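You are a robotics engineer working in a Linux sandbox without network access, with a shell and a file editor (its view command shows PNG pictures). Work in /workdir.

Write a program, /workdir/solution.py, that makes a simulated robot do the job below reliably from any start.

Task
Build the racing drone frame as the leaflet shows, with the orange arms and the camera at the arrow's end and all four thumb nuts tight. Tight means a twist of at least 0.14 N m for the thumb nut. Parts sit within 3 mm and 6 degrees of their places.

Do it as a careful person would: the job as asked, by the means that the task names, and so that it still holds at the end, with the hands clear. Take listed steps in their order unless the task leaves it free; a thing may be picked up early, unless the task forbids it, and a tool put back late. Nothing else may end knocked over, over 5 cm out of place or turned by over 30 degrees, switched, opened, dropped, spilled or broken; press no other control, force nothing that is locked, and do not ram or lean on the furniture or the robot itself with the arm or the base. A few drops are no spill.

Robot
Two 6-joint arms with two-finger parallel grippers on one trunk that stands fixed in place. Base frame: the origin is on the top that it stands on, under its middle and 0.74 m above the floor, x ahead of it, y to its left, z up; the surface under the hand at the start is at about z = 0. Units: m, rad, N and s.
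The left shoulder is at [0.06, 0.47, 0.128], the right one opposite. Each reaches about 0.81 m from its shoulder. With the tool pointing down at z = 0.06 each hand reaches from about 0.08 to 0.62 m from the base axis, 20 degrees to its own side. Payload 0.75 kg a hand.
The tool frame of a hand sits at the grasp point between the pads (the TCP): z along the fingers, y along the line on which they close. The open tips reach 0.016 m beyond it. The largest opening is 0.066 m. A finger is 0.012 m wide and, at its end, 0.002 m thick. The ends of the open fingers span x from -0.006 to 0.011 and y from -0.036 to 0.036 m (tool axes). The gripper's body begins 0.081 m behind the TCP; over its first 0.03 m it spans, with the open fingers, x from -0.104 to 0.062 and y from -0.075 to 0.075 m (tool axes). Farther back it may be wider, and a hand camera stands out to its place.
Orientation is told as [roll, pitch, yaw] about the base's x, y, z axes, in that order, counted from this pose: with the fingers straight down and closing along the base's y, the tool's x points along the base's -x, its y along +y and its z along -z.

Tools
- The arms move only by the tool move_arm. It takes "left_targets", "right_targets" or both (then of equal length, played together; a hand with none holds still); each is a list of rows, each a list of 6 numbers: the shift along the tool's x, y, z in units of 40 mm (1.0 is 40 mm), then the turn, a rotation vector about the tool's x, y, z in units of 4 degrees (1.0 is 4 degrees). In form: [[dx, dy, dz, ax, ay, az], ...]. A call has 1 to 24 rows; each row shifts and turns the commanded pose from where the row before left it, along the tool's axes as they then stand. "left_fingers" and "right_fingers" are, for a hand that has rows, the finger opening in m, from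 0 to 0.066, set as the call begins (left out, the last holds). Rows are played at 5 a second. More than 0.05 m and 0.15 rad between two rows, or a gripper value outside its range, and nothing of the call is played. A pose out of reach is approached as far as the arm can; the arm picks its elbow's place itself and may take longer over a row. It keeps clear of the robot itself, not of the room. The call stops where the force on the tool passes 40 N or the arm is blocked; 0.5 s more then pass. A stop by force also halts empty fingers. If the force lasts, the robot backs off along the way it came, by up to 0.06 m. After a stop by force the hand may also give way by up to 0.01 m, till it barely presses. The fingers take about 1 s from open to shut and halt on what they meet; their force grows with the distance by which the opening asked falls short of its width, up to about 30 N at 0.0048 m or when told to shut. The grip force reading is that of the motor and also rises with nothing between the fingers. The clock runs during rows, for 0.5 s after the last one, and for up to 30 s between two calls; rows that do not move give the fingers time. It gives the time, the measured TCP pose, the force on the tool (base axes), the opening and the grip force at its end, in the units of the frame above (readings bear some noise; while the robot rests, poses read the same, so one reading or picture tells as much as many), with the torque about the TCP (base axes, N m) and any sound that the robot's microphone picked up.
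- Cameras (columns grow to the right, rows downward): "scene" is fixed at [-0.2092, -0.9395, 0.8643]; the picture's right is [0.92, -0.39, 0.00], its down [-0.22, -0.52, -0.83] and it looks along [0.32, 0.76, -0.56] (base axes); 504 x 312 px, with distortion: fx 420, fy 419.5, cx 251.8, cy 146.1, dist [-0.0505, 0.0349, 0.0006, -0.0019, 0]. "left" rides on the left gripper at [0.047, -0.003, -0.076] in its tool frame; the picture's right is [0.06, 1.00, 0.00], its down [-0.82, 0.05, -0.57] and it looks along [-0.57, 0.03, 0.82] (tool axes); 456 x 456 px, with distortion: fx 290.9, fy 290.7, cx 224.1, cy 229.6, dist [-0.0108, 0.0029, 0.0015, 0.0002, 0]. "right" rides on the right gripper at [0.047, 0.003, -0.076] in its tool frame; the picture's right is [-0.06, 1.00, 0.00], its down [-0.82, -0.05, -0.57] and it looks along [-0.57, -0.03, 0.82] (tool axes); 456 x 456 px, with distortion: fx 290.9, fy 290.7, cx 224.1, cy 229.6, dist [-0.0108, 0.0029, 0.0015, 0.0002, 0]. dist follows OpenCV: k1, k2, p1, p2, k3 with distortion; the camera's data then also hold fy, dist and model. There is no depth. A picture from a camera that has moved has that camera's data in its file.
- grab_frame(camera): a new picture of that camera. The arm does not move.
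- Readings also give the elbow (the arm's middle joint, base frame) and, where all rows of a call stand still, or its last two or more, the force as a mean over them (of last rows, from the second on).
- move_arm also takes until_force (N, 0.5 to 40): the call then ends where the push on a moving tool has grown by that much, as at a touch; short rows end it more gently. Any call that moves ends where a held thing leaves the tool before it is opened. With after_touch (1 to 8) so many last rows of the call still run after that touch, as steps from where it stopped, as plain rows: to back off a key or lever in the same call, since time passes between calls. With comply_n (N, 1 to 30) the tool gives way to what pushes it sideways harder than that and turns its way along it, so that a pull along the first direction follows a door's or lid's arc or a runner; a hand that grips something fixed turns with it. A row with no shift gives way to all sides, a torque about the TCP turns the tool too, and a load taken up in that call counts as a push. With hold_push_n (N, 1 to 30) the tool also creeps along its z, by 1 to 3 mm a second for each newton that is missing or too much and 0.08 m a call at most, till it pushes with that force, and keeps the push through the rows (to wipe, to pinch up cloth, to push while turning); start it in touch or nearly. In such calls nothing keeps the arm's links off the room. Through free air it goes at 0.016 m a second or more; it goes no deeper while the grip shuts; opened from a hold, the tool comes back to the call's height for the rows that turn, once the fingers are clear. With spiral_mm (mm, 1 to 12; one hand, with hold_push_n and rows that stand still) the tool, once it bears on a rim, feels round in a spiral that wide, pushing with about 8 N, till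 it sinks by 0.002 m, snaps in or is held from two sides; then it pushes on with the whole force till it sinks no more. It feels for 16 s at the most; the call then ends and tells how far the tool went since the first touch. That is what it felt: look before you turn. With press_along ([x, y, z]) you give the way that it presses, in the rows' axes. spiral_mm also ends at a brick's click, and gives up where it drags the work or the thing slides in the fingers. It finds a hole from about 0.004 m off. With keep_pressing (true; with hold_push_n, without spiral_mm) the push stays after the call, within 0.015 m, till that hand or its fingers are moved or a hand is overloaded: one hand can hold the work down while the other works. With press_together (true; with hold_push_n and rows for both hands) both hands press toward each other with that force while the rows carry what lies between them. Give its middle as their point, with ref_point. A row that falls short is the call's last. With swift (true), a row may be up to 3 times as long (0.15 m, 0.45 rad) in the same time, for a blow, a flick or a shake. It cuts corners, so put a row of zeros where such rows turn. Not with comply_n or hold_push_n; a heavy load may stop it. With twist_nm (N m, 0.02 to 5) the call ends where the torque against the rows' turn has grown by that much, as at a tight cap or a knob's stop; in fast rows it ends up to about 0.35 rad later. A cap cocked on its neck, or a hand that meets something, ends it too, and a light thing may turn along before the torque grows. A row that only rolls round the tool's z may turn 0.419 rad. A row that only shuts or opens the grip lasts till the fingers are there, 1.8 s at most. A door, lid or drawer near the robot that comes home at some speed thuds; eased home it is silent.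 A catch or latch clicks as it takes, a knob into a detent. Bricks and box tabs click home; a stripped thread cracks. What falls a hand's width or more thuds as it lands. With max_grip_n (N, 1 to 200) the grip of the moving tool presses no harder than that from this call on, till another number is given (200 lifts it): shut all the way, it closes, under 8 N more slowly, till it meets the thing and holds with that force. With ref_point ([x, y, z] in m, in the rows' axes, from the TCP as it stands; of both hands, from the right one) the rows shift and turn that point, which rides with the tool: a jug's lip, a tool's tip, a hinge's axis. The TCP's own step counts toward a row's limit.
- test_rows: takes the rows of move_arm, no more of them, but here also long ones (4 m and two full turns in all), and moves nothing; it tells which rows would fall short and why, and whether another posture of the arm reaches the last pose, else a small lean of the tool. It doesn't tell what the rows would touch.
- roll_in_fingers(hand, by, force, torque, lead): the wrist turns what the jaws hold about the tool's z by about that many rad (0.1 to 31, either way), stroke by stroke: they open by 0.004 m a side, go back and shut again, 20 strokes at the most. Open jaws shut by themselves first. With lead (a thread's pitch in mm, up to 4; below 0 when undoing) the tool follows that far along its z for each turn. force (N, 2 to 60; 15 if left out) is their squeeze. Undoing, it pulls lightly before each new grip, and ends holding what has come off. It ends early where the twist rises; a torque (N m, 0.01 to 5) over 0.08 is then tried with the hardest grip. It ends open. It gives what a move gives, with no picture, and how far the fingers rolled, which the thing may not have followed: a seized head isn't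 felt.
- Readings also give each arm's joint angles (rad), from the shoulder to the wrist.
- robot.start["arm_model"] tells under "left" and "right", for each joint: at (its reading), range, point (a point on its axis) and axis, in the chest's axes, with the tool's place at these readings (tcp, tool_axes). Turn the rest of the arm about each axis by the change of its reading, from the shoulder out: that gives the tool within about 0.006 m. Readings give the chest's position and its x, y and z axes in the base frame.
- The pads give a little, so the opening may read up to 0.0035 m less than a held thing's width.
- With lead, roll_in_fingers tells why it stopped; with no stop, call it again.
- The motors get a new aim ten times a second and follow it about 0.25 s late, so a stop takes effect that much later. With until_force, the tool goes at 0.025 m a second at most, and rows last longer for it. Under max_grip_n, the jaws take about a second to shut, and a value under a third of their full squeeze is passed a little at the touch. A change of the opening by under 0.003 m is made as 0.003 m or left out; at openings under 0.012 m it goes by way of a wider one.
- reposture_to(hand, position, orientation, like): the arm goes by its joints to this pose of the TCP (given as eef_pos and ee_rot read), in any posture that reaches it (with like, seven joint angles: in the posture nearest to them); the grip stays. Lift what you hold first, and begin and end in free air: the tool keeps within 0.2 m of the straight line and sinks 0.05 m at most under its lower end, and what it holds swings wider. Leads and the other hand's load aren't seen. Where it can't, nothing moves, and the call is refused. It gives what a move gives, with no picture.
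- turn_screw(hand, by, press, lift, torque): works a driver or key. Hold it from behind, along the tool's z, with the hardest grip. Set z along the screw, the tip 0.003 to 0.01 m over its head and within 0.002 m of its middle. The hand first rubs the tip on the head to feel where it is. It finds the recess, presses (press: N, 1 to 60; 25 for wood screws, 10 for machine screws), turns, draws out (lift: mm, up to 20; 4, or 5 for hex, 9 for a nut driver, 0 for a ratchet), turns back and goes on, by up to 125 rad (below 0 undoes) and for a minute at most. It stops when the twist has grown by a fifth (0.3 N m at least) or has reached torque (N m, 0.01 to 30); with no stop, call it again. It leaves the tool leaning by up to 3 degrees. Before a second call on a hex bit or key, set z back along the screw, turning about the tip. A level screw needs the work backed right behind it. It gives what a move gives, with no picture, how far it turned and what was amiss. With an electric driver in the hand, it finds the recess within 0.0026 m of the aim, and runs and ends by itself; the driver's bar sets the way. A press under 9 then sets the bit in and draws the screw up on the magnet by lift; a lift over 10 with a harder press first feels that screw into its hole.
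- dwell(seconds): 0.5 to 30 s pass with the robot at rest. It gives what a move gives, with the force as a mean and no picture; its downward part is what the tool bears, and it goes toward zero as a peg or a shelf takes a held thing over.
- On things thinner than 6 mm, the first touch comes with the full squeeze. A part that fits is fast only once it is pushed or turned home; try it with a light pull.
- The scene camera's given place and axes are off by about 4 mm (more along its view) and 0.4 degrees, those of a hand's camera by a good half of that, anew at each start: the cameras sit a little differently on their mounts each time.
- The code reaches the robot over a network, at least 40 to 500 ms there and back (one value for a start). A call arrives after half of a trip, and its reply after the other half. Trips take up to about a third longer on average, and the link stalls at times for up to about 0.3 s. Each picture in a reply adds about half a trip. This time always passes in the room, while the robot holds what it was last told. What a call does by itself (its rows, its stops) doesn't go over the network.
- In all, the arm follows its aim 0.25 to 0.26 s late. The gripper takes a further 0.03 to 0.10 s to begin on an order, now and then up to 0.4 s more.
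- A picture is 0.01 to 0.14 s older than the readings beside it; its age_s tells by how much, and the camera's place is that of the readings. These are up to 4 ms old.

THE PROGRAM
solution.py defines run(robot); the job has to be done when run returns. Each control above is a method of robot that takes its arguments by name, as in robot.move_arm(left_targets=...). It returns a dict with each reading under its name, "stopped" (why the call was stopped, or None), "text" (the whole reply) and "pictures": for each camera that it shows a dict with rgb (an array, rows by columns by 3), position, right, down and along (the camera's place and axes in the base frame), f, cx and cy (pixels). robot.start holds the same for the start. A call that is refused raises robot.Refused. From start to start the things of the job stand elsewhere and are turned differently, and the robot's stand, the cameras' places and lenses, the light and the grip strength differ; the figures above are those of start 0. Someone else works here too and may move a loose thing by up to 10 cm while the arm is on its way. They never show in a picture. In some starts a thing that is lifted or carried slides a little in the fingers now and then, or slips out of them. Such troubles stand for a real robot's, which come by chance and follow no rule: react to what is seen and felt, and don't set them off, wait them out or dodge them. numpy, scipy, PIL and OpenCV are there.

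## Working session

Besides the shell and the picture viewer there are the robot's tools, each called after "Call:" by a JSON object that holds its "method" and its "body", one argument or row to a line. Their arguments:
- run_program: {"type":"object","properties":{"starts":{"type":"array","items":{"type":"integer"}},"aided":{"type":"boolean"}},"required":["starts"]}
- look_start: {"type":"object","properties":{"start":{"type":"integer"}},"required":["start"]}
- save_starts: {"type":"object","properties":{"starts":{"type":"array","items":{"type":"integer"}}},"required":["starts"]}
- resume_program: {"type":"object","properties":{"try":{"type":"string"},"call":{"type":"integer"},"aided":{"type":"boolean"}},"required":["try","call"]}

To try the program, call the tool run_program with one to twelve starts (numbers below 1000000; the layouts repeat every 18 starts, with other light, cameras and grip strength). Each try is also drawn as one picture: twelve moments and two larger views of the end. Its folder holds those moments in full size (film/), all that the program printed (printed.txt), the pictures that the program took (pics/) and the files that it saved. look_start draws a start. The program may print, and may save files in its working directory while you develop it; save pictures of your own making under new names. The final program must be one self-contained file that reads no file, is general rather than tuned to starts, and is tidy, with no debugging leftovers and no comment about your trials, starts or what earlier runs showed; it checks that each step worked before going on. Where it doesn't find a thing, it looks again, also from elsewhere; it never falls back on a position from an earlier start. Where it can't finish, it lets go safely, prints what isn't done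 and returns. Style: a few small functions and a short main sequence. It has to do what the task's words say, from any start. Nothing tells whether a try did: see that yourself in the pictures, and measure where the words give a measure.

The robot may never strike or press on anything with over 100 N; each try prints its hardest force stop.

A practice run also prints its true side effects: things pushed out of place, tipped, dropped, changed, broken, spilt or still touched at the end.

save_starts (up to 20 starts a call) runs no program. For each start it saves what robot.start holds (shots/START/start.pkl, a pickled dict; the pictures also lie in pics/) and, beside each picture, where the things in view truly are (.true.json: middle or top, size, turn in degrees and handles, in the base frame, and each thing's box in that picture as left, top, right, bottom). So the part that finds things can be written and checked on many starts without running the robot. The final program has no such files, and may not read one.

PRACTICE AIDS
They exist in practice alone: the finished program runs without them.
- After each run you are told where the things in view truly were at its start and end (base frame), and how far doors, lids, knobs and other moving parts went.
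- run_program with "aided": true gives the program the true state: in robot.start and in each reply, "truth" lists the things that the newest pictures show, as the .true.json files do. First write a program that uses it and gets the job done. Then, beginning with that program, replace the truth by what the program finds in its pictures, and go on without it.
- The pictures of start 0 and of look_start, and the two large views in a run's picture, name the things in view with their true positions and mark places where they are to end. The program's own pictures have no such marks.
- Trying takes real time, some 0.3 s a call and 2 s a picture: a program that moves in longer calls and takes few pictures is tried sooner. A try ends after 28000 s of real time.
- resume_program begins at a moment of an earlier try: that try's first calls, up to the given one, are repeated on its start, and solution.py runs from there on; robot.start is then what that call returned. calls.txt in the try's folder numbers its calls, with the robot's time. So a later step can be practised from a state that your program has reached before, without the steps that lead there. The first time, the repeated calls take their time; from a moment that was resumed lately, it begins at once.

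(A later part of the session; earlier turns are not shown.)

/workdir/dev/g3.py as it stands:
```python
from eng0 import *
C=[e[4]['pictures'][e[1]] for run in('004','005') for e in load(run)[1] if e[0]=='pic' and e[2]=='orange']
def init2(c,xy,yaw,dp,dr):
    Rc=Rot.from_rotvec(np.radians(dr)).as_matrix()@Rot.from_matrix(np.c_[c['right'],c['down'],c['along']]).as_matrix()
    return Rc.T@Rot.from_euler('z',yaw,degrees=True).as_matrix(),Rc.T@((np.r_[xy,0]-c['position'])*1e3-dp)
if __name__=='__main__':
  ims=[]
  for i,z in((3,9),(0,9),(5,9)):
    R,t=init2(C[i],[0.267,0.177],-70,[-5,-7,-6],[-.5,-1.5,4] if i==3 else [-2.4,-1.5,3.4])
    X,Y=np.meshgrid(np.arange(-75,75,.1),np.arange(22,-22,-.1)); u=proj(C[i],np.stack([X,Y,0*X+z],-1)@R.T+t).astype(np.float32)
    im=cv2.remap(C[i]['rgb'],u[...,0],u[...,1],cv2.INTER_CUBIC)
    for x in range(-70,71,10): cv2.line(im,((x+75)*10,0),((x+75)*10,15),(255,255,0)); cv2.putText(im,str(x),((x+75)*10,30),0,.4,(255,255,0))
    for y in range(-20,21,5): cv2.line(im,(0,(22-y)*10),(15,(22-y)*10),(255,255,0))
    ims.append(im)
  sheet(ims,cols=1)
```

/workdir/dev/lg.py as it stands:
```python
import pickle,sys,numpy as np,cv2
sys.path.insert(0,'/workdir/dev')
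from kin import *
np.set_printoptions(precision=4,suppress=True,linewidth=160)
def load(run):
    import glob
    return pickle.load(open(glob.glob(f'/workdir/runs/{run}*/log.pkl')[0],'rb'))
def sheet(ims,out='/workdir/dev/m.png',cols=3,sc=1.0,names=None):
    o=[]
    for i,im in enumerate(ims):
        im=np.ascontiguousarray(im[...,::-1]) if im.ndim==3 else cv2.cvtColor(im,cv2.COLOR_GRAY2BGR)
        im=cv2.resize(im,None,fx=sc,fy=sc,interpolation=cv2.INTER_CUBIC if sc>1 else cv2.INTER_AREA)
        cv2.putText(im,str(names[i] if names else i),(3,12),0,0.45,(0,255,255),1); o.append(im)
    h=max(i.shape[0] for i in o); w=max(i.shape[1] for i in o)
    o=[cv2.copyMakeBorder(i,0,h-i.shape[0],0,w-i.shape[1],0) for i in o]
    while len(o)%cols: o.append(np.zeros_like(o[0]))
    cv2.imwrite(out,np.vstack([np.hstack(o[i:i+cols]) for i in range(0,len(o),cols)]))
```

```bash
cd /workdir; cat dev/eng0.py; cat dev/p4.py; cat shots/0/pics/*scene*.true.json | head -c 3500
```

```text
# geometry-measuring version of the edge fitter (units: mm in the part frame)
from lg import *
from scipy.optimize import least_squares
DARK=np.array([1,1,1])/3**.5; BRIGHT=-DARK; ORANGE=np.array([-1,0,1])/2**.5; YELLOW=np.array([-1,-1,2])/6**.5; PURPLE=np.array([-1,2,-1])/6**.5; GREEN=np.array([1,-2,1])/6**.5; RED=np.array([-2,1,1])/6**.5; ANY=np.zeros(3)
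def proj(c,X):
    x=X[...,0]/X[...,2]; y=X[...,1]/X[...,2]; k1,k2,p1,p2,k3=c['dist']; r=x*x+y*y; g=1+r*(k1+r*(k2+r*k3))
    return np.stack([c['f']*(x*g+2*p1*x*y+p2*(r+2*x*x))+c['cx'],c['fy']*(y*g+p1*(r+2*y*y)+2*p2*x*y)+c['cy']],-1)
def line(a,b,n):
    a=np.array(a,float);b=np.array(b,float); t=((np.arange(n)+.5)/n)[:,None]; d=(b-a)/np.linalg.norm(b-a)
    return np.c_[a+t*(b-a),np.tile([d[1],-d[0]],(n,1))]
def arc(c,r,a0=0,a1=360,n=24,sgn=1):
    a=np.radians(a0+(a1-a0)*(np.arange(n)+.5)/n); u=np.c_[np.cos(a),np.sin(a)]
    return np.c_[np.array(c)+r*u,sgn*u]
def rim(o,z0,z1,w,eye,only=None):
    face=((eye[:2]-o[:,:2])*o[:,2:]).sum(1)>0
    P=np.c_[o[:,:2],np.where(face,z0,z1)]; N=np.c_[o[:,2:],0*face]; T=np.c_[-o[:,3],o[:,2],0*face]
    ok=np.ones(len(o)) if only is None else (face==only)*1.
    return np.c_[P,N,T,np.tile(w,(len(o),1)),ok]
def sides(c,r0,r1,z0,z1,w,eye,n=5):
    d=eye[:2]-c; a=np.arctan2(d[1],d[0]); out=[]
    for s in(1,-1):
        for t in (np.arange(n)+.5)/n:
            r=r0+(r1-r0)*t; z=z0+(z1-z0)*t; sl=(r1-r0)/(z1-z0)
            cs=(r+sl*(eye[2]-z))/np.hypot(*d); b=a+s*np.arccos(np.clip(cs,-1,1)); u=np.array([np.cos(b),np.sin(b)])
            out.append([*(c+r*u),z,*u,0,*(u*sl),1,*w,abs(cs)<0.9])
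    return np.array(out,float)
def hidden(P,eye,solids):
    h=np.zeros(len(P),bool)
    for s in solids:
        z0,z1=s[1],s[2]
        for t in np.linspace(0,1,14):
            z=np.maximum(P[:,2],z0)*(1-t)+z1*t
            q=P[:,:2]+(eye[:2]-P[:,:2])*((z-P[:,2])/(eye[2]-P[:,2]))[:,None]-s[3]
            ins=np.hypot(*q.T)<s[4] if s[0]=='c' else (np.abs(q)<s[4]).all(1)
            h|=ins&(P[:,2]<z1-0.01)&(~((np.hypot(*(P[:,:2]-s[3]).T)<s[4]) if s[0]=='c' else (np.abs(P[:,:2]-s[3])<s[4]).all(1))|(P[:,2]<z0-.01))
    return h
def fingers(side):
    m=np.zeros((456,456),np.uint8)
    cv2.fillPoly(m,[np.array([[0,185],[135,148],[142,205],[55,456],[0,456]]),np.array([[456,185],[320,155],[312,205],[405,456],[456,456]])],1)
    return m>0
def image_pts(c,E,R,t):
    X=E[:,:3]@R.T+t; u=proj(c,X); tt=proj(c,X+0.1*E[:,6:9]@R.T)-u
    n=np.c_[tt[:,1],-tt[:,0]]; n/=np.linalg.norm(n,axis=1)[:,None]+1e-12
    n*=np.sign(((proj(c,X+0.1*E[:,3:6]@R.T)-u)*n).sum(1))[:,None]
    return u,n
def search(img,u,n,W,rad):
    s=np.arange(-rad-1.5,rad+1.51,0.25); q=(u[:,None]+s[:,None]*n[:,None]).astype(np.float32)
    I=cv2.remap(img,q[...,0],q[...,1],cv2.INTER_CUBIC,borderMode=cv2.BORDER_REPLICATE)
    G=(I[:,6:]-I[:,:-6])/1.5; s=s[3:-3]
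    g=np.where((W==0).all(1)[:,None],np.linalg.norm(G,axis=2),(G*W[:,None]).sum(2))
    pk=(g[:,1:-1]>=g[:,:-2])&(g[:,1:-1]>g[:,2:]); sc=np.where(pk,g[:,1:-1]*np.exp(-0.5*(s[1:-1]/(rad*0.8))**2),0)
    i=sc.argmax(1)+1; k=np.arange(len(u)); a,b,cc=g[k,i-1],g[k,i],g[k,i+1]
    return s[i]+0.25*0.5*(a-cc)/np.minimum(a-2*b+cc,-1e-6),np.where(sc.max(1)>0,b,0)
def measure(c,model,g,R,t,rad,mask):
    eye=-R.T@t; E,sol=model(g,eye); u,n=image_pts(c,E,R,t)
    img=cv2.GaussianBlur(c['rgb'].astype(np.float32),(0,0),0.7)
    d,st=search(img,u,n,E[:,9:12],rad)
    ui=np.clip(u,0,455).astype(int)
    ok=(E[:,12]>0)&(u>4).all(1)&(u<451).all(1)&~mask[ui[:,1],ui[:,0]]&~hidden(E[:,:3],eye,sol)
    return dict(u=u+n*d[:,None],n=n,w=ok*np.clip((st-2)/8,0,1),eye=eye,vis=ok,d=d)
def resid(c,model,g,R,t,m,bias=0):
    E,_=model(g,m['eye']); pol=(E[:,9:12]@DARK).round()
    return (((proj(c,E[:,:3]@R.T+t)-m['u'])*m['n']).sum(1)-bias*pol)*m['w']
def upd(R,t,x): return R@Rot.from_rotvec(x[:3]*1e-2).as_matrix(),t+R@x[3:6]
def fit(c,model,g,R,t,mask,rads=(14,10,6,4,3,2.5)):
    for rad in rads:
        m=measure(c,model,g,R,t,rad,mask)
        s=least_squares(lambda x:np.r_[resid(c,model,g,*upd(R,t,x),m),x[:2]*0.3],np.zeros(6),loss='cauchy',f_scale=rad/6,max_nfev=12)
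        R,t=upd(R,t,s.x)
    r=s.fun[:-2][m['w']>0.3]
    return R,t,np.median(np.abs(r)),(np.abs(r)<1).sum()/m['vis'].sum()
def coarse(c,model,g,R,t,mask,span=45):
    img=cv2.GaussianBlur(c['rgb'].astype(np.float32),(0,0),1.8); gx=cv2.Sobel(img,-1,1,0)/8; gy=cv2.Sobel(img,-1,0,1)/8
    best=(-1,)
    for yaw in np.radians([-6,-3,0,3,6]):
      for sc in (0.88,0.92,0.96,1,1.04,1.08):
        R1=R@Rot.from_rotvec([0,0,yaw]).as_matrix(); t1=t*sc
        eye=-R1.T@t1; E,sol=model(g,eye); E=E[(E[:,12]>0)&~hidden(E[:,:3],eye,sol)&E[:,9:12].any(1)][::2]; u,n=image_pts(c,E,R1,t1)
        o=np.stack(np.meshgrid(*[np.arange(-span,span+1,2)]*2),-1).reshape(-1,1,2); q=np.clip(u+o,0,455).round().astype(int)
        v=((gx[q[...,1],q[...,0]]*n[:,:1]+gy[q[...,1],q[...,0]]*n[:,1:])*E[:,9:12]).sum(2); v=(np.clip(v,0,10)*~mask[q[...,1],q[...,0]]).mean(1)
        if v.max()>best[0]:
            du=o[v.argmax(),0]; best=(v.max(),R1,t1+np.r_[du/c['f']*t1[2],0])
    return best[1:]
def init(c,xy,yaw):
    Rc=np.array([c['right'],c['down'],c['along']]); Rc=Rot.from_matrix(Rc).as_matrix()
    return Rc@Rot.from_euler('z',yaw,degrees=True).as_matrix(),Rc@(np.r_[xy,0]-c['position'])*1e3
def draw(c,model,g,R,t,mask,sc=4,pad=8):
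    m=measure(c,model,g,R,t,2.5,mask); E,_=model(g,m['eye']); u=proj(c,E[:,:3]@R.T+t)
    lo=np.clip(u[m['vis']].min(0)-pad,0,456).astype(int); hi=np.clip(u[m['vis']].max(0)+pad,0,456).astype(int)
    im=cv2.resize(c['rgb'][lo[1]:hi[1],lo[0]:hi[0]],None,fx=sc,fy=sc,interpolation=cv2.INTER_CUBIC)
    for p,w,d,v in zip(u,m['w'],m['d'],m['vis']):
        if v: cv2.circle(im,tuple((((p-lo+.5)*sc-.5)*16).astype(int)),16,(0,255,0) if w>.3 and abs(d)<0.7 else (255,0,0),-1,cv2.LINE_AA,4)
    return im
def bundle(C,model,g,poses,masks,free,iters=3,prior=0.05):
    g=dict(g); bias=0
    for it in range(iters):
        M=[measure(c,model,g,*p,2.5,k) for c,p,k in zip(C,poses,masks)]
        for gn in range(3):
            nf=len(free)+1; H=np.eye(nf+6*len(C))*1e-6; b=np.zeros(len(H)); H[:nf-1,:nf-1]+=np.eye(nf-1)*prior
            for i,(c,p,m) in enumerate(zip(C,poses,M)):
                r=resid(c,model,g,*p,m,bias); Jc=[(resid(c,model,{**g,k:g[k]+.01},*p,m,bias)-r)/.01 for k in free]+[(resid(c,model,g,*p,m,bias+.01)-r)/.01]
                Jc+=[(resid(c,model,g,*upd(*p,e*.01),m,bias)-r)/.01 for e in np.eye(6)]
                Jc=np.array(Jc).T; w=1/(1+(r/.4)**2); ix=np.r_[:nf,nf+6*i:nf+6*i+6]
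                H[np.ix_(ix,ix)]+=Jc.T@(Jc*w[:,None]); b[ix]-=Jc.T@(r*w)
            H[nf-1,nf-1]+=g.get('fixbias',0)+1
            x=np.linalg.solve(H,b); bias+=x[nf-1]
            for k,v in zip(free,x): g[k]+=v
            poses=[upd(*p,x[nf+6*i:nf+6*i+6]) for i,p in enumerate(poses)]
    sd=np.sqrt(np.diag(np.linalg.inv(H)))*.25
    print({k:(round(float(g[k]),2),round(float(s),2)) for k,s in zip(free,sd)},'bias',round(bias,2))
    return g,poses
CORN=[np.array(c) for c in[(1,1),(-1,1),(-1,-1),(1,-1)]]
def square(h,r,gap=0):
    o=[]
    for k in range(4):
        s=np.r_[line((h,-h+r),(h,h-r),24),arc((h-r,h-r),r,0,90,4)]
        if k==0 and gap: s=s[np.r_[:5,19:28]]
        Rk=Rot.from_euler('z',90*k,degrees=True).as_matrix()[:2,:2]; o.append(np.c_[s[:,:2]@Rk.T,s[:,2:]@Rk.T])
    return np.vstack(o)
GP=dict(h=42,r=6,t=3,tw=14,tl=74,tr=5,b=32,br=2.5,bz=47,tipr=1.3,tipz=50,a0=53,a1=62,a2=71,aw=3,ah=8,p=18.5,pr=2,pz=9)
def plate(g,eye):
    tl,tw,tr=g['tl'],g['tw'],g['tr']
    o=np.r_[square(g['h'],g['r'],1),line((46,-tw),(tl-tr,-tw),8),arc((tl-tr,-tw+tr),tr,-90,0,3),line((tl,-tw+tr),(tl,tw-tr),7),arc((tl-tr,tw-tr),tr,0,90,3),line((tl-tr,tw),(46,tw),8)]
    A=[(g['a0'],-g['aw']),(g['a1'],-g['aw']),(g['a1'],-g['ah']),(g['a2'],0),(g['a1'],g['ah']),(g['a1'],g['aw']),(g['a0'],g['aw'])]
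    ar=np.vstack([line(A[i],A[(i+1)%7],n)[1:-1] for i,n in enumerate([5,3,7,7,3,5,4])])
    E=[rim(o,0,g['t'],DARK,eye),rim(ar,g['t'],g['t'],ORANGE,eye)]
    for c in CORN:
        E+=[sides(c*g['b'],g['br'],g['br'],40,46,BRIGHT,eye,4),sides(c*g['b'],g['br'],g['br'],8,38,ANY,eye,8),sides(c*g['b'],g['br'],g['tipr'],g['bz'],g['tipz'],BRIGHT,eye,2),rim(arc(c*g['b'],g['tipr'],n=8),g['tipz'],g['tipz'],BRIGHT,eye,False)]
    return np.vstack(E),[('c',3,50,c*g['b'],3.5) for c in CORN]
def err(A,p,R): return (p-A.p),Rot.from_matrix(R@A.R.T).as_rotvec()
def run(robot):
    L=Arm(robot,'left'); Rr=Arm(robot,'right'); rng=np.random.default_rng(0)
    Rr.go([0.3,-0.45,0.25],rot())
    r=robot.test_rows(left_targets=[[-10,0,0,0,0,0]]); print(r)
    r=robot.test_rows(left_targets=[[5,9,6,0,0,0]]); print(r['text'])
    r=robot.test_rows(left_targets=[[1,0,0,0,0,0]]); print(r['text'])
    # repeatability of true against read
    P=np.array([0.312,0.039,0.085])
    for k,(yaw,ex) in enumerate([(0,(0,0.1,0.03)),(0,(-0.1,-0.05,0.0)),(0,(0.04,0.2,0.05)),(0,(0,0,0.05)),(-1.57,(0,0.1,0.03)),(-1.57,(-0.1,-0.05,0)),(-2.9,(0,0.1,0.03)),(-2.9,(-0.1,-0.05,0)),(-0.8,(0,0.1,0)),(0.8,(0,0.1,0)),(1.57,(0,0.1,0.03)),(1.57,(-0.1,-0.05,0)),(0,(0,0.1,0.03))]):
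        L.go(P+ex,rot(0,0,yaw/2+rng.uniform(-.6,.6)),quiet=True); L.go(P,rot(0,0,yaw),quiet=True,hold=1); L.pic('rep')
    for mode,gain,hold in (('a',0.7,0),('b',1.0,0),('c',0.5,0),('d',0.7,2)):
        for trial in range(4):
            p=np.array([0.2,-0.03,0.14])+rng.uniform(-.02,.02,3)*[1,1,0]; R=rot(0,0,rng.uniform(-2,1))
            L.go(p+[0,0,0.02],R,quiet=True); L.go(p,R,quiet=True); out=[]
            for s in range(14):
                dp,dr=err(L,p,R); out.append(np.r_[dp*1e3,dr*1e3]); dz=np.array([0,0,-0.003 if s not in(5,6,7,8) else 0]); p=p+dz
                if s==5: sh=np.r_[rng.normal(0,.001,2),0]; p=p+sh; dz=dz+sh
                L.go(L.cp+dz+gain*dp,Rot.from_rotvec(gain*dr*.6).as_matrix()@L.cR,quiet=True,hold=hold)
            out=np.array(out); print(mode,'lat',np.hypot(out[:,0],out[:,1]).round(1),'z',out[:,2].round(1),'rot',np.linalg.norm(out[4:,3:],axis=1).mean().round(1))
    dump(robot)
{"time_s": 0.0, "things": [{"name": "bottom plate", "centre": [0.113, 0.211, 0.025], "size": [0.084, 0.116, 0.05], "yaw": -11.0, "tilt": 0, "foot_top_z": [0.0, 0.05], "box": [196, 141, 222, 171]}, {"name": "motor arm", "centre": [0.209, 0.285, 0.021], "size": [0.122, 0.031, 0.045], "yaw": 86.0, "tilt": 3, "foot_top_z": [-0.005, 0.046], "box": [220, 128, 234, 154]}, {"name": "motor arm", "centre": [0.282, 0.319, 0.021], "size": [0.122, 0.031, 0.045], "yaw": -92.0, "tilt": 3, "foot_top_z": [-0.005, 0.046], "box": [236, 126, 252, 143]}, {"name": "motor arm", "centre": [0.336, 0.325, 0.021], "size": [0.122, 0.031, 0.045], "yaw": -95.0, "tilt": 3, "foot_top_z": [-0.005, 0.046], "box": [248, 123, 263, 139]}, {"name": "motor arm", "centre": [0.395, 0.321, 0.021], "size": [0.122, 0.031, 0.045], "yaw": 92.0, "tilt": 3, "foot_top_z": [-0.005, 0.046], "box": [261, 114, 273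, 131]}, {"name": "camera deck", "centre": [0.33, 0.119, 0.011], "size": [0.084, 0.102, 0.022], "yaw": 147.0, "tilt": 0, "foot_top_z": [0.0, 0.022], "box": [263, 156, 279, 171]}, {"name": "top plate", "centre": [0.176, 0.032, 0.008], "size": [0.084, 0.084, 0.016], "yaw": 46.0, "tilt": 0, "foot_top_z": [0.0, 0.016], "box": [229, 177, 262, 198]}, {"name": "spacer", "centre": [0.465, -0.285, 0.012], "size": [0.012, 0.012, 0.024], "yaw": -144.0, "tilt": 0, "foot_top_z": [0.0, 0.024], "box": [379, 220, 385, 228]}, {"name": "spacer", "centre": [0.372, -0.208, 0.012], "size": [0.012, 0.012, 0.024], "yaw": 68.0, "tilt": 0, "foot_top_z": [0.0, 0.024], "box": [337, 211, 342, 221]}, {"name": "spacer", "centre": [0.11, -0.155, 0.012], "size": [0.012, 0.012, 0.024], "yaw": 154.0, "tilt": 0, "foot_top_z": [0.0, 0.024], "box": [247, 225, 251, 234]}, {"name": "spacer", "centre": [0.16, -0.132, 0.012], "size": [0.012, 0.012, 0.024], "yaw": 109.0, "tilt": 0, "foot_top_z": [0.0, 0.024], "box": [260, 215, 264, 224]}, {"name": "thumb nut", "centre": [0.155, -0.167, 0.007], "size": [0.019, 0.02, 0.013], "yaw": -90.0, "tilt": 0, "foot_top_z": [0.0, 0.013], "box": [261, 225, 269, 233]}, {"name": "thumb nut", "centre": [0.329, -0.207, 0.007], "size": [0.019, 0.02, 0.013], "yaw": -123.0, "tilt": 0, "foot_top_z": [0.0, 0.013], "box": [322, 217, 330, 224]}, {"name": "thumb nut", "centre": [0.329, -0.25, 0.007], "size": [0.019, 0.02, 0.013], "yaw": -89.0, "tilt": 0, "foot_top_z": [0.0, 0.013], "box": [331, 227, 338, 235]}, {"name": "thumb nut", "centre": [0.4, -0.165, 0.007], "size": [0.019, 0.02, 0.013], "yaw": -113.0, "tilt": 0, "foot_top_z": [0.0, 0.013], "box": [336, 202, 343, 209]}, {"name": "racing frame leaflet", "centre": [0.604, 0.063, 0.133], "size": [0.42, 0.193, 0.265], "yaw": -92.0, "tilt":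 0, "foot_top_z": [0.0, 0.265], "box": [306, 59, 420, 194]}]}
```

View /workdir/start0/pics/000_scene.png

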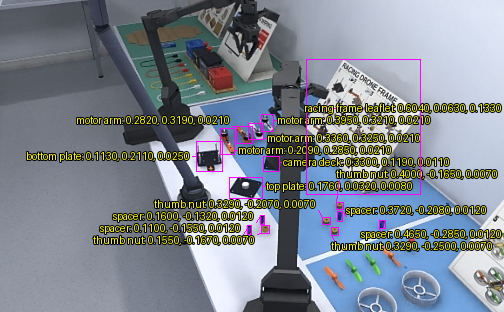

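```bash
cd /workdir/dev; cat g4.py g5.py g6.py; cat layouts.py; python3 layouts.py | head -60; ls ../runs/006_start5 ../runs/006_start5/pics | head -60; nproc; free -g; python3 -c "import cv2,scipy,numpy;print(cv2.__version__,scipy.__version__,numpy.__version__)"
```

```text
from eng0 import *
from g3 import init2
GA=dict(x0=-26,rw=8,pin=-18,pr=2.3,hr=2.8,x1=12,x2=20,bw=6.7,x3=59,x4=68,pw=15.5,x5=86,x6=96,ew=6,t=6,m=80,mr=14,mz=23,wr=11.5,tie0=41,tie1=44,cw=3,cz=8,k0=15,k1=22,kw=4,kz=10,foot=-3,sr=2.5,sz=41)
def arm(g,eye):
    V=[(g['x0']+2,-g['rw']),(g['x1'],-g['rw']),(g['x2'],-g['bw']),(40,-g['bw']),(45,-g['bw']),(g['x3'],-g['bw']),(g['x4'],-g['pw']),(g['x5'],-g['pw']),(g['x6'],-g['ew'])]
    n=[16,4,9,0,6,6,8,6]; o=[line(V[i],V[i+1],n[i]) for i in range(8) if n[i]]; o=np.vstack(o); o=np.r_[o,o*[1,-1,1,-1],line((g['x0'],6),(g['x0'],-6),7),line((g['x6'],-5),(g['x6'],5),4)]
    m=np.array([g['m'],0]); near=o[:,0]<58
    E=[rim(o,0,g['t'],ORANGE,eye),rim(o,g['t'],g['t'],BRIGHT,eye,True),rim(arc((0,0),g['hr'],n=12,sgn=-1),g['t'],g['t'],BRIGHT,eye),rim(arc((g['pin'],0),g['pr'],n=12,sgn=-1),g['t'],g['t'],BRIGHT,eye),
       rim(arc(m,g['mr'],n=40),g['mz'],g['mz'],BRIGHT,eye),rim(arc(m,g['mr'],n=40),g['t']+1,g['t'],DARK,eye,True),sides(m,g['mr'],g['mr'],g['t'],g['mz']-3,DARK,eye),
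       rim(np.vstack([arc(m,g['wr'],a+15,a+45,3) for a in range(0,360,60)]),g['mz'],g['mz'],DARK,eye),
       sides(m,g['sr'],g['sr'],g['mz']+3,g['sz']-3,ANY,eye),rim(arc(m,1.8,n=8),g['sz'],g['sz'],BRIGHT,eye,False),
       rim(np.r_[line((23,-g['cw']),(39,-g['cw']),7),line((39,g['cw']),(23,g['cw']),7),line((46,-g['cw']),(60,-g['cw']),6),line((60,g['cw']),(46,g['cw']),6)],g['t'],g['cz'],DARK,eye),
       rim(np.r_[line((g['k1'],-2),(g['k1'],2),3),line((g['k0'],3),(g['k0'],-3),3)],g['kz'],g['kz'],BRIGHT,eye),
       rim(np.r_[line((g['tie1'],4),(g['tie1'],6),2),line((g['tie0'],6),(g['tie0'],4),2),line((g['tie1'],-6),(g['tie1'],-4),2),line((g['tie0'],-4),(g['tie0'],-6),2)],g['t'],g['t']+2,DARK,eye)]
    return np.vstack(E),[('c',g['t'],g['mz'],m,g['mr']-.2),('c',g['mz'],g['sz'],m,2.3)]
GD=dict(h=42,r=7,t=2.5,b=32,hr=2.9,s=15,sz=20,cx0=34,cx1=52,cw=9.5,cz=22,sb=12,sr=2)
def holes(g,eye): return [rim(arc(c*g['b'],g['hr'],n=12,sgn=-1),0,g['t'],DARK,eye) for c in CORN]
def box(x0,x1,w,n): return np.vstack([line(a,b,n+2)[1:-1] for a,b in(((x0,-w),(x1,-w)),((x1,-w),(x1,w)),((x1,w),(x0,w)),((x0,w),(x0,-w)))])
def deck(g,eye):
    E=[rim(square(g['h'],g['r'],1),0,g['t'],DARK,eye),*holes(g,eye),rim(box(-g['s'],g['s'],g['s'],9),g['sz']-1.5,g['sz'],GREEN,eye),rim(box(g['cx0'],g['cx1'],g['cw'],5),g['cz'],g['cz'],RED,eye,False),rim(box(g['cx0'],g['cx1'],g['cw'],5),g['cz'],g['cz'],BRIGHT,eye,True)]
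    E+=[rim(arc(c*g['sb'],g['sr'],n=6),g['sz'],g['sz']+1,ORANGE,eye) for c in CORN]
    return np.vstack(E),[('b',3,g['sz']-1.6,np.zeros(2),np.array([14.5,14.5])),('b',3,21,np.array([45,0]),np.array([10,9]))]
GT=dict(h=42,r=7,t=2.5,b=32,hr=2.9,kr=11,kz=15,kb=2.5)
def top(g,eye):
    z=np.zeros(2)
    return np.vstack([rim(square(g['h'],g['r']),0,g['t'],DARK,eye),*holes(g,eye),rim(arc(z,g['kr'],n=32),g['kb'],g['kz'],BRIGHT,eye),sides(z,g['kr'],g['kr'],4,13,BRIGHT,eye)]),[]
if __name__=='__main__':
  ims=[]
  for tag,model,g,xy,yaw,off,free in [('orange',arm,GA,(0.267,0.177),-70,0.034,[k for k in GA if k not in('x6','x0','foot')]+[]),('deck',deck,GD,(0.312,-0.088),-9,0.009,[k for k in GD if k!='h']),('top',top,GT,(0.169,-0.092),90,0,[k for k in GT if k!='h'])]:
    Es=[e for run in('004','005') for e in load(run)[1] if e[0]=='pic' and e[2]==tag]; C=[];poses=[];masks=[]
    xy=np.array(xy)-off*np.array([np.cos(np.radians(yaw)),np.sin(np.radians(yaw))])
    for e in Es:
        c=e[4]['pictures'][e[1]]; mask=fingers(e[1])
        R,t=init2(c,xy,yaw,[-6,-7,-6],[-2.4,-1.5,3.4]) if e[1]=='left' else init(c,xy,yaw)
        R,t=coarse(c,model,g,R,t,mask,40); R,t,er,f=fit(c,model,g,R,t,mask,(6,4,3,2.5)); print(tag,e[1],round(er,2),round(f,2))
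        if f>0.55: C.append(c);poses.append((R,t));masks.append(mask)
    g,poses=bundle(C,model,dict(g,fixbias=1e5),poses,masks,free+(['x0','x6'] if tag=='orange' else []),3,prior=0.3)
    pickle.dump((g,poses),open(f'g_{tag}.pkl','wb'))
    ims+=[draw(C[i],model,g,*poses[i],masks[i],3) for i in(3,-1)]
    for c,(R,t) in zip(C,poses):
        R0_,t0=init(c,xy,yaw); Rz=Rot.from_euler('z',yaw,degrees=True).as_matrix()
        print('  cam err mm',(Rz@(-R.T@t+R0_.T@t0)).round(1),'rot deg',np.degrees(Rot.from_matrix(Rz@R.T@R0_@Rz.T).as_rotvec()).round(2))
  sheet(ims,cols=2)
from eng0 import *
for run in ('004','006'):
  s,L=load(run)
  for side in('left','right'):
    A=[];b=[];rr=[]
    for e in L:
        if e[0]=='pic' and e[1]==side:
            c=e[4]['pictures'][side]; Rc=Rot.from_matrix(np.c_[c['right'],c['down'],c['along']]).as_matrix(); R=rot(*e[3][side+'_ee_rot'])
            A.append(np.c_[R,np.eye(3)]); b.append(c['position']-e[3][side+'_eef_pos']); rr.append(Rot.from_matrix(R.T@Rc).as_quat(canonical=True))
    A=np.vstack(A);b=np.hstack(b); x=np.linalg.lstsq(A,b,rcond=1e-3)[0]; print(run,side,x*1e3,np.std((A@x-b).reshape(-1,3),0)*1e3,Rot.from_quat(rr).mean().as_matrix().T.ravel())
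S=[pickle.load(open(f'/workdir/shots/{i}/start.pkl','rb')) for i in range(18)]
NOM={}
for side in('left','right'):
    P=[];Q=[]
    for s in S:
        c=s['pictures'][side]; k=Kin(s,side); P.append(np.r_[k.R.T@(c['position']-s[side+'_eef_pos']),k.R.T@(c['position']-k.tcp)]*1e3); Q.append(k.R.T@np.c_[c['right'],c['down'],c['along']])
    Q=Rot.from_matrix(np.array(Q)); print(side,np.mean(P,0),np.std(P,0),Q.mean().as_matrix().T.ravel(),(Q.mean().inv()*Q).as_rotvec().std(0)); NOM[side]=(Q.mean().as_matrix(),np.mean(P,0)[:3])
GF=dict(ax=6,ay=2,tz=16,ix=6,iy=0,bx=-6,by=0,cx=-25,cy=3,dx=25,dy=18)
def seg(a,b,n,t0,t1,nrm):
    a=np.array(a,float);b=np.array(b,float); t=np.linspace(t0,t1,n)[:,None]
    return np.c_[a+t*(b-a),np.tile(nrm,(n,1)),np.tile((b-a)/np.linalg.norm(b-a),(n,1)),np.tile(DARK,(n,1)),np.ones(n)]
def fmodel(w):
    def m(g,eye):
        E=np.r_[seg((g['ax'],g['ay'],g['tz']),(g['dx'],g['dy'],-30),16,.05,.9,(1,0,0)),seg((g['ix'],g['iy'],g['tz']),(g['bx'],g['by'],g['tz']),6,.25,.8,(0,-1,0)),seg((g['bx'],g['by'],g['tz']),(g['cx'],g['cy'],-40),20,.05,.9,(0,-1,0))]
        E[:,1]+=w/2; F=E*[1,-1,1,1,-1,1,1,-1,1,1,1,1,1]
        return np.r_[E,F],[]
    return m
if __name__=='__main__':
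  s,L=load('006'); ims=[]
  for side in('right','left'):
    Es=[e for e in L if e[0]=='pic' and e[2]=='fing' and e[1]==side][:6]
    for e in Es[::5]:
        c=e[4]['pictures'][side]; R=NOM[side][0].T; t=-R@NOM[side][1]; E,_=fmodel(e[3][side+'_grip_width']*1e3)(GF,None)
        im=c['rgb'].copy()
        for p in proj(c,E[:,:3]@R.T+t): cv2.circle(im,tuple(p.astype(int)),1,(255,255,0),-1)
        ims.append(im[120:])
  sheet(ims,cols=2,sc=1.5)
from g5 import *
nomask=np.zeros((456,456),bool)
def nom(side):
    s=1 if side=='left' else -1
    Rc=Rot.from_matrix(np.array([[0.0598*s,0.9982,0],[-0.8167,0.049*s,-0.5749],[-0.5739,0.0344*s,0.8182]])).as_matrix()
    return Rc,-Rc@np.array([47.05,-2.82*s,-75.9])
s,L=load('006'); groups=[]
for side in('right','left'):
    groups.append((side,[(e[4]['pictures'][side],e[3][side+'_grip_width']*1e3) for e in L if e[0]=='pic' and e[2]=='fing' and e[1]==side][:6]))
    groups+=[(side,[(s_['pictures'][side],s_[side+'_grip_width']*1e3)]) for s_ in S]
g=dict(GF,dx=17,dy=19.5,cy=6.4,ax=7.2,bx=-2.2,ix=7); free=['ax','ay','bx','by','cy','dx','dy','iy','tz','cx']
X=np.zeros((len(groups),6))
for rad in (8,6,4,3,2.5,2.5,2.5):
    M=[[measure(c,fmodel(w),g,*upd(*nom(side),x),rad,nomask) for c,w in G] for (side,G),x in zip(groups,X)]
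    def res(v):
        gg={**g,**dict(zip(free,v))}; X=v[len(free):].reshape(-1,6)
        r=[resid(c,fmodel(w),gg,*upd(*nom(side),x),m) for (side,G),x,mm in zip(groups,X,M) for (c,w),m in zip(G,mm)]
        return np.r_[np.hstack(r),(X/[.4,.4,.4,2,2,2]).ravel()*.4,(v[:len(free)]-[g[k] for k in free])*.01]
    v=np.r_[[g[k] for k in free],X.ravel()]; sp=np.zeros((len(res(v)),len(v)),bool); sp[:,:len(free)]=1; i=0
    for k,(side,G) in enumerate(groups): sp[i:i+84*len(G),len(free)+6*k:len(free)+6*k+6]=1; i+=84*len(G)
    sp[i:i+X.size,len(free):]=np.eye(X.size)
    o=least_squares(res,v,loss='cauchy',f_scale=rad/5,jac_sparsity=sp,max_nfev=40,x_scale='jac',tr_options=dict(atol=1e-10,btol=1e-10)); v=o.x
    g.update(zip(free,v)); X=v[len(free):].reshape(-1,6); print(rad,np.median(np.abs(o.fun)).round(3),{k:round(float(g[k]),2) for k in free})
print(X.round(1)[::3]); print(X.mean(0),X.std(0))
ims=[]
for k in (0,3,19,25):
    side,G=groups[k]; c,w=G[-1]; ims.append(draw(c,fmodel(w),g,*upd(*nom(side),X[k]),nomask,2))
sheet(ims,cols=2)
import pickle, json, numpy as np, cv2
ims=[]
for i in range(18):
    s=pickle.load(open(f'shots/{i}/start.pkl','rb'))
    t=json.load(open(f'shots/{i}/pics/000_scene.true.json'))['things']
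    p=s['pictures']['scene']
    print('==',i,'scene',p['position'],p['along'],p['f'],p['rgb'].shape,'L',s['left_eef_pos'],'R',s['right_eef_pos'], s['chest position'], s['pictures']['left']['f'], s['pictures']['left']['rgb'].shape, s['arm_model']['left']['point'][1])
    for x in t: print('   ',x['name'],x['centre'],x['yaw'],x['size'] if x['name'] in('racing frame leaflet','bottom plate') else '')
    ims.append(p['rgb'])
for k in range(3):
    m=np.vstack([np.hstack(ims[k*6+r*3:k*6+r*3+3]) for r in range(2)])
    cv2.imwrite(f'dev/scenes{k}.png',m[...,::-1])
../runs/006_start5:
calls.txt
film
film.png
log.pkl
pics
printed.txt
solution.py

../runs/006_start5/pics:
000_left.json
000_left.png
000_right.json
000_right.png
000_scene.json
000_scene.png
006_right.json
006_right.png
010_right.json
010_right.png
015_right.json
015_right.png
019_right.json
019_right.png
024_right.json
024_right.png
028_right.json
028_right.png
033_right.json
033_right.png
039_left.json
039_left.png
042_right.json
042_right.png
044_left.json
044_left.png
047_right.json
047_right.png
049_left.json
049_left.png
051_right.json
051_right.png
054_left.json
054_left.png
056_right.json
056_right.png
058_left.json
058_left.png
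061_right.json
061_right.png
063_left.json
063_left.png
065_right.json
065_right.png
068_left.json
068_left.png
070_right.json
070_right.png
072_left.json
072_left.png
2
               total        used        free      shared  buff/cache   available
Mem:               3           0           3           0           0           3
Swap:              0           0           0
4.12.0 1.16.1 2.3.5Traceback (most recent call last):
  File "/workdir/dev/layouts.py", line 4, in <module>
    s=pickle.load(open(f'shots/{i}/start.pkl','rb'))
                  ~~~~^^^^^^^^^^^^^^^^^^^^^^^^^^^^^
FileNotFoundError: [Errno 2] No such file or directory: 'shots/0/start.pkl'
```

```bash
cd /workdir/dev; cat > v1.py <<'E'
from lg import *
st,L=load('006')
P=[e for e in L if e[0]=='pic']
print([(i,e[1],e[2]) for i,e in enumerate(P)])
sheet([e[4]['pictures'][e[1]]['rgb'] for e in P][:16],cols=4,sc=0.8)
E
python3 v1.py
```

```text
[(0, 'right', 'nut'), (1, 'right', 'nut'), (2, 'right', 'nut'), (3, 'right', 'nut'), (4, 'right', 'spacer'), (5, 'right', 'spacer'), (6, 'right', 'spacer'), (7, 'left', 'fing'), (8, 'right', 'fing'), (9, 'left', 'fing'), (10, 'right', 'fing'), (11, 'left', 'fing'), (12, 'right', 'fing'), (13, 'left', 'fing'), (14, 'right', 'fing'), (15, 'left', 'fing'), (16, 'right', 'fing'), (17, 'left', 'fing'), (18, 'right', 'fing'), (19, 'left', 'fing'), (20, 'right', 'fing'), (21, 'left', 'fing'), (22, 'right', 'fing'), (23, 'right', 'grip'), (24, 'right', 'grip'), (25, 'right', 'grip'), (26, 'right', 'grip')]
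```

View /workdir/dev/m.png

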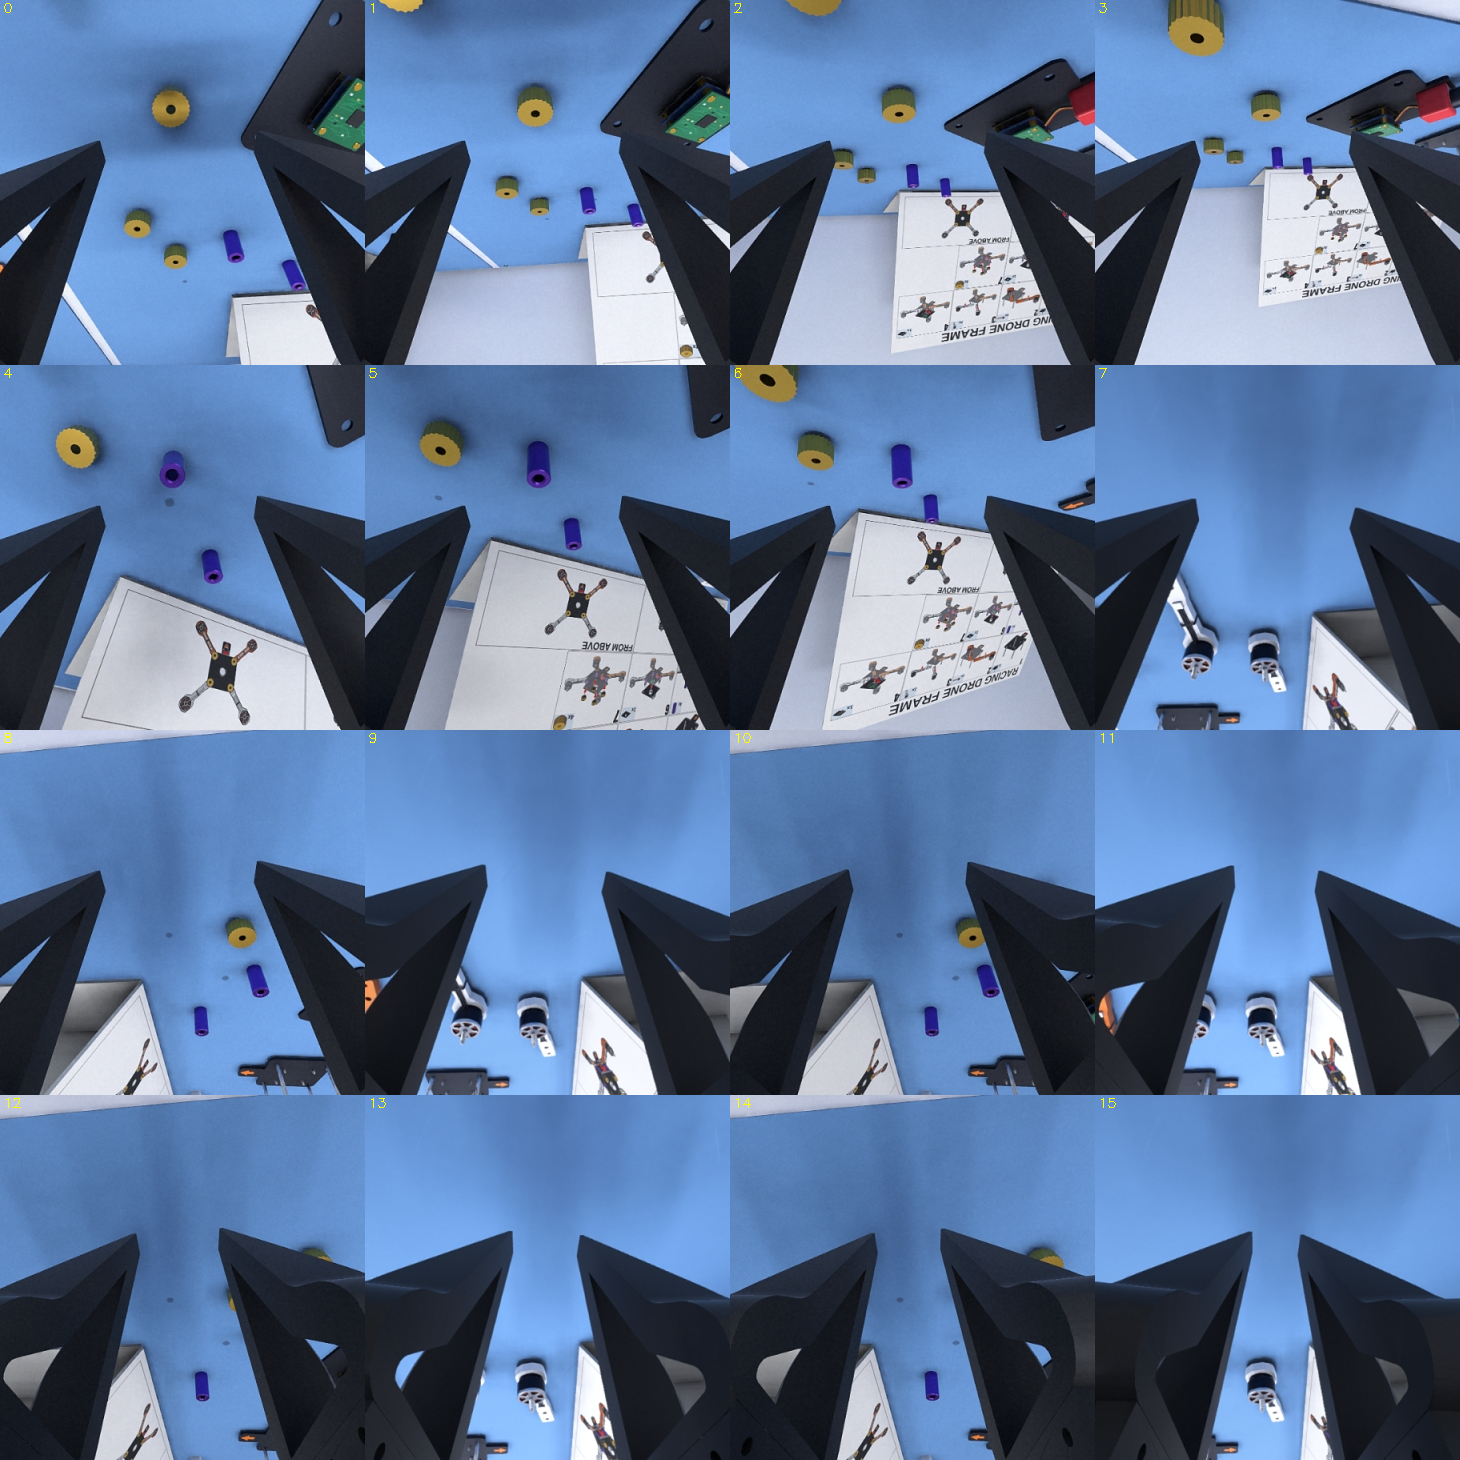

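```bash
cd /workdir/dev; cat g3.py | head -20; cat ../runs/007_start2/printed.txt | cut -c1-260 | tail -22; cat > v2.py <<'E'
from eng0 import *
import json
g,_=pickle.load(open('g_plate.pkl','rb'))[:2] if isinstance(pickle.load(open('g_plate.pkl','rb')),tuple) else (pickle.load(open('g_plate.pkl','rb')),0)
print({k:round(float(v),2) for k,v in g.items()})
t=json.load(open('../shots/2/pics/000_scene.true.json'))['things'][0]; print(t)
for run in ('007_start2/','007_start20'):
    st,L=pickle.load(open(f'../runs/{run}/log.pkl','rb'))
    P=[e for e in L if e[0]=='pic']
    sheet([e[4]['pictures'][e[1]]['rgb'] for e in P],cols=5,sc=0.6,out='m.png' if run[-1]=='/' else 'm2.png')
E
python3 v2.py
```

```text
from eng0 import *
C=[e[4]['pictures'][e[1]] for run in('004','005') for e in load(run)[1] if e[0]=='pic' and e[2]=='orange']
def init2(c,xy,yaw,dp,dr):
    Rc=Rot.from_rotvec(np.radians(dr)).as_matrix()@Rot.from_matrix(np.c_[c['right'],c['down'],c['along']]).as_matrix()
    return Rc.T@Rot.from_euler('z',yaw,degrees=True).as_matrix(),Rc.T@((np.r_[xy,0]-c['position'])*1e3-dp)
if __name__=='__main__':
  ims=[]
  for i,z in((3,9),(0,9),(5,9)):
    R,t=init2(C[i],[0.267,0.177],-70,[-5,-7,-6],[-.5,-1.5,4] if i==3 else [-2.4,-1.5,3.4])
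    X,Y=np.meshgrid(np.arange(-75,75,.1),np.arange(22,-22,-.1)); u=proj(C[i],np.stack([X,Y,0*X+z],-1)@R.T+t).astype(np.float32)
    im=cv2.remap(C[i]['rgb'],u[...,0],u[...,1],cv2.INTER_CUBIC)
    for x in range(-70,71,10): cv2.line(im,((x+75)*10,0),((x+75)*10,15),(255,255,0)); cv2.putText(im,str(x),((x+75)*10,30),0,.4,(255,255,0))
    for y in range(-20,21,5): cv2.line(im,(0,(22-y)*10),(15,(22-y)*10),(255,255,0))
    ims.append(im)
  sheet(ims,cols=1)
right t 2.3 err mm [ 3.4 -0.4 -1.9] deg [0.4  0.11 0.11] F [10.0, 1.3, 4.9] 0.066 None
{'stopped': None, 'text': 'left hand would fall short: row 1 (row 1: joint 5 at its end (1 is at the shoulder); short by 0.351 m and 0.0 rad; no clear posture reaches the last pose from here)', 'left hand would fall short': 'row 1 (row 1: joint 5 at its end (1
left hand would fall short: row 1 (row 1: the arm would meet the robot's body; short by 0.103 m and 0.0 rad; no clear posture reaches the last pose from here)
every row is in reach
a lat [2.4 0.8 1.2 1.2 1.2 1.3 1.5 1.4 0.2 1.3 1.8 1.  0.6 1. ] z [-9.8  0.2 -0.5 -1.3 -0.9  1.1  1.9  2.2  2.5  2.7  2.1 -0.9 -2.6 -1.7] rot 4.6
a lat [1.6 1.3 0.6 0.3 0.6 0.7 0.7 0.4 0.9 0.7 0.6 0.5 0.6 0.4] z [-2.6  2.4  6.4  3.8  0.5  6.3  3.6  2.  -0.3 -2.2 -4.6 -1.3 -3.8 -2.3] rot 7.4
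a lat [1.1 0.5 0.3 0.4 0.5 0.6 1.6 0.6 0.6 0.5 1.3 1.  0.7 1.6] z [ 7.6  6.7  2.4 -1.1  0.6 -0.5 -0.7 -2.1 -2.4 -2.5 -4.4 -5.  -5.2 -4.6] rot 8.9
a lat [0.8 1.1 0.7 0.6 1.2 0.5 0.7 0.7 0.7 1.3 1.  0.9 0.4 0.3] z [-10.1  -3.2   1.3   1.5   0.5   1.3   1.6   1.7  -1.1   0.6  -0.5   0.8   1.2   2.8] rot 3.3
b lat [0.8 0.9 0.5 0.8 0.5 1.  2.5 0.8 1.1 1.  0.9 0.8 1.5 0.5] z [ 9.8  2.4 -0.3 -0.8 -2.5 -1.8  0.9  1.   0.7 -2.  -5.3 -1.1 -2.8 -1.6] rot 7.5
b lat [1.2 0.7 0.9 0.8 0.6 0.8 0.7 0.8 1.  0.7 0.2 0.6 0.5 0.4] z [-7.5 -0.8 -0.5  1.3  0.6  1.   1.   1.2  1.3  3.1  2.2  1.9 -0.5 -1.7] rot 5.4
b lat [1.4 1.1 0.8 1.2 0.2 0.8 0.1 0.4 2.  0.9 0.6 1.5 1.1 1. ] z [10.3  2.7 -0.3 -1.6 -4.2 -4.4 -2.3 -2.1 -2.2 -0.3 -2.8 -1.3  0.2  3.7] rot 8.3
b lat [1.  0.8 0.6 1.4 1.1 0.8 0.8 1.3 1.4 1.2 1.1 1.2 1.2 1.8] z [-7.3  0.  -1.6  0.   1.5  1.7  1.8 -0.1 -0.6 -0.7  0.1  0.4  6.1  3.5] rot 5.5
c lat [2.2 0.8 0.4 0.4 0.9 0.9 0.5 0.7 1.  0.6 0.4 0.6 0.4 0.6] z [-3.  -0.1  3.3  0.6 -1.6 -1.8  5.1  5.4  3.9  3.8  0.6 -1.7  2.1  2.5] rot 8.8
c lat [1.1 0.8 0.4 0.4 0.3 1.2 0.9 0.7 0.6 0.6 0.6 0.7 1.2 0.6] z [ 1.5  3.6  2.8  5.2  3.2  4.9  5.   1.6  1.3  1.  -2.4 -0.9 -2.7 -0.2] rot 6.8
c lat [1.2 0.3 0.5 0.5 0.3 0.6 1.8 1.1 0.8 0.7 1.4 1.4 1.2 0.9] z [ 7.2  6.   7.6  4.9  1.4 -0.4 -0.4 -0.7 -1.3 -2.3 -5.8 -3.6 -2.  -4.7] rot 7.9
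c lat [2.5 1.8 1.  0.6 0.7 0.8 0.1 0.2 0.2 0.3 0.7 0.4 0.2 0.9] z [11.1  7.7  3.8  1.   1.   0.1 -0.1 -0.2 -0.4 -0.5 -2.4 -2.1 -1.  -2.9] rot 5.2
d lat [1.3 0.5 0.5 1.3 0.6 1.1 2.4 1.1 0.9 0.9 0.5 0.2 1.1 1.1] z [-7.  -2.1 -1.9 -0.8 -0.6  1.6  3.4  0.1  0.1  0.3  0.   0.2  2.   2.8] rot 4.7
d lat [1.6 1.1 0.8 0.7 1.1 0.5 0.7 0.6 1.4 1.3 1.  0.2 0.4 0.5] z [ 2.1  3.9  8.1  4.8  1.7  0.2  0.6  0.2 -1.9 -2.6 -4.7  0.  -2.7 -2.7] rot 7.4
d lat [2.2 0.4 0.4 0.5 0.3 0.3 0.6 0.5 1.  0.7 0.5 0.7 1.1 0.7] z [ 8.5  5.9  2.2  0.8  0.1 -1.1  1.7  1.4 -1.6 -2.1 -5.3 -5.3 -4.2 -6.9] rot 9.4
d lat [0.4 1.1 0.2 0.4 0.6 0.5 2.  0.7 1.2 1.2 0.2 0.2 1.  0.6] z [-1.4 -2.3  1.9 -0.4  2.4  5.1  4.1  1.7 -1.7 -1.8  0.7  0.1 -2.3  0.9] rot 5.1
{'h': 42.0, 'r': 7.22, 't': 3.36, 'tw': 13.03, 'tl': 74.08, 'tr': 5.27, 'b': 32.05, 'br': 2.38, 'bz': 47.0, 'tipr': 1.3, 'tipz': 47.48, 'a0': 54.0, 'a1': 61.95, 'a2': 72.23, 'aw': 3.12, 'ah': 8.24, 'p': 18.5, 'pr': 2.0, 'pz': 9.0}
{'name': 'bottom plate', 'centre': [0.312, 0.039, 0.025], 'size': [0.084, 0.116, 0.05], 'yaw': -80.0, 'tilt': 0, 'foot_top_z': [0.0, 0.05], 'box': [235, 98, 265, 140]}
```

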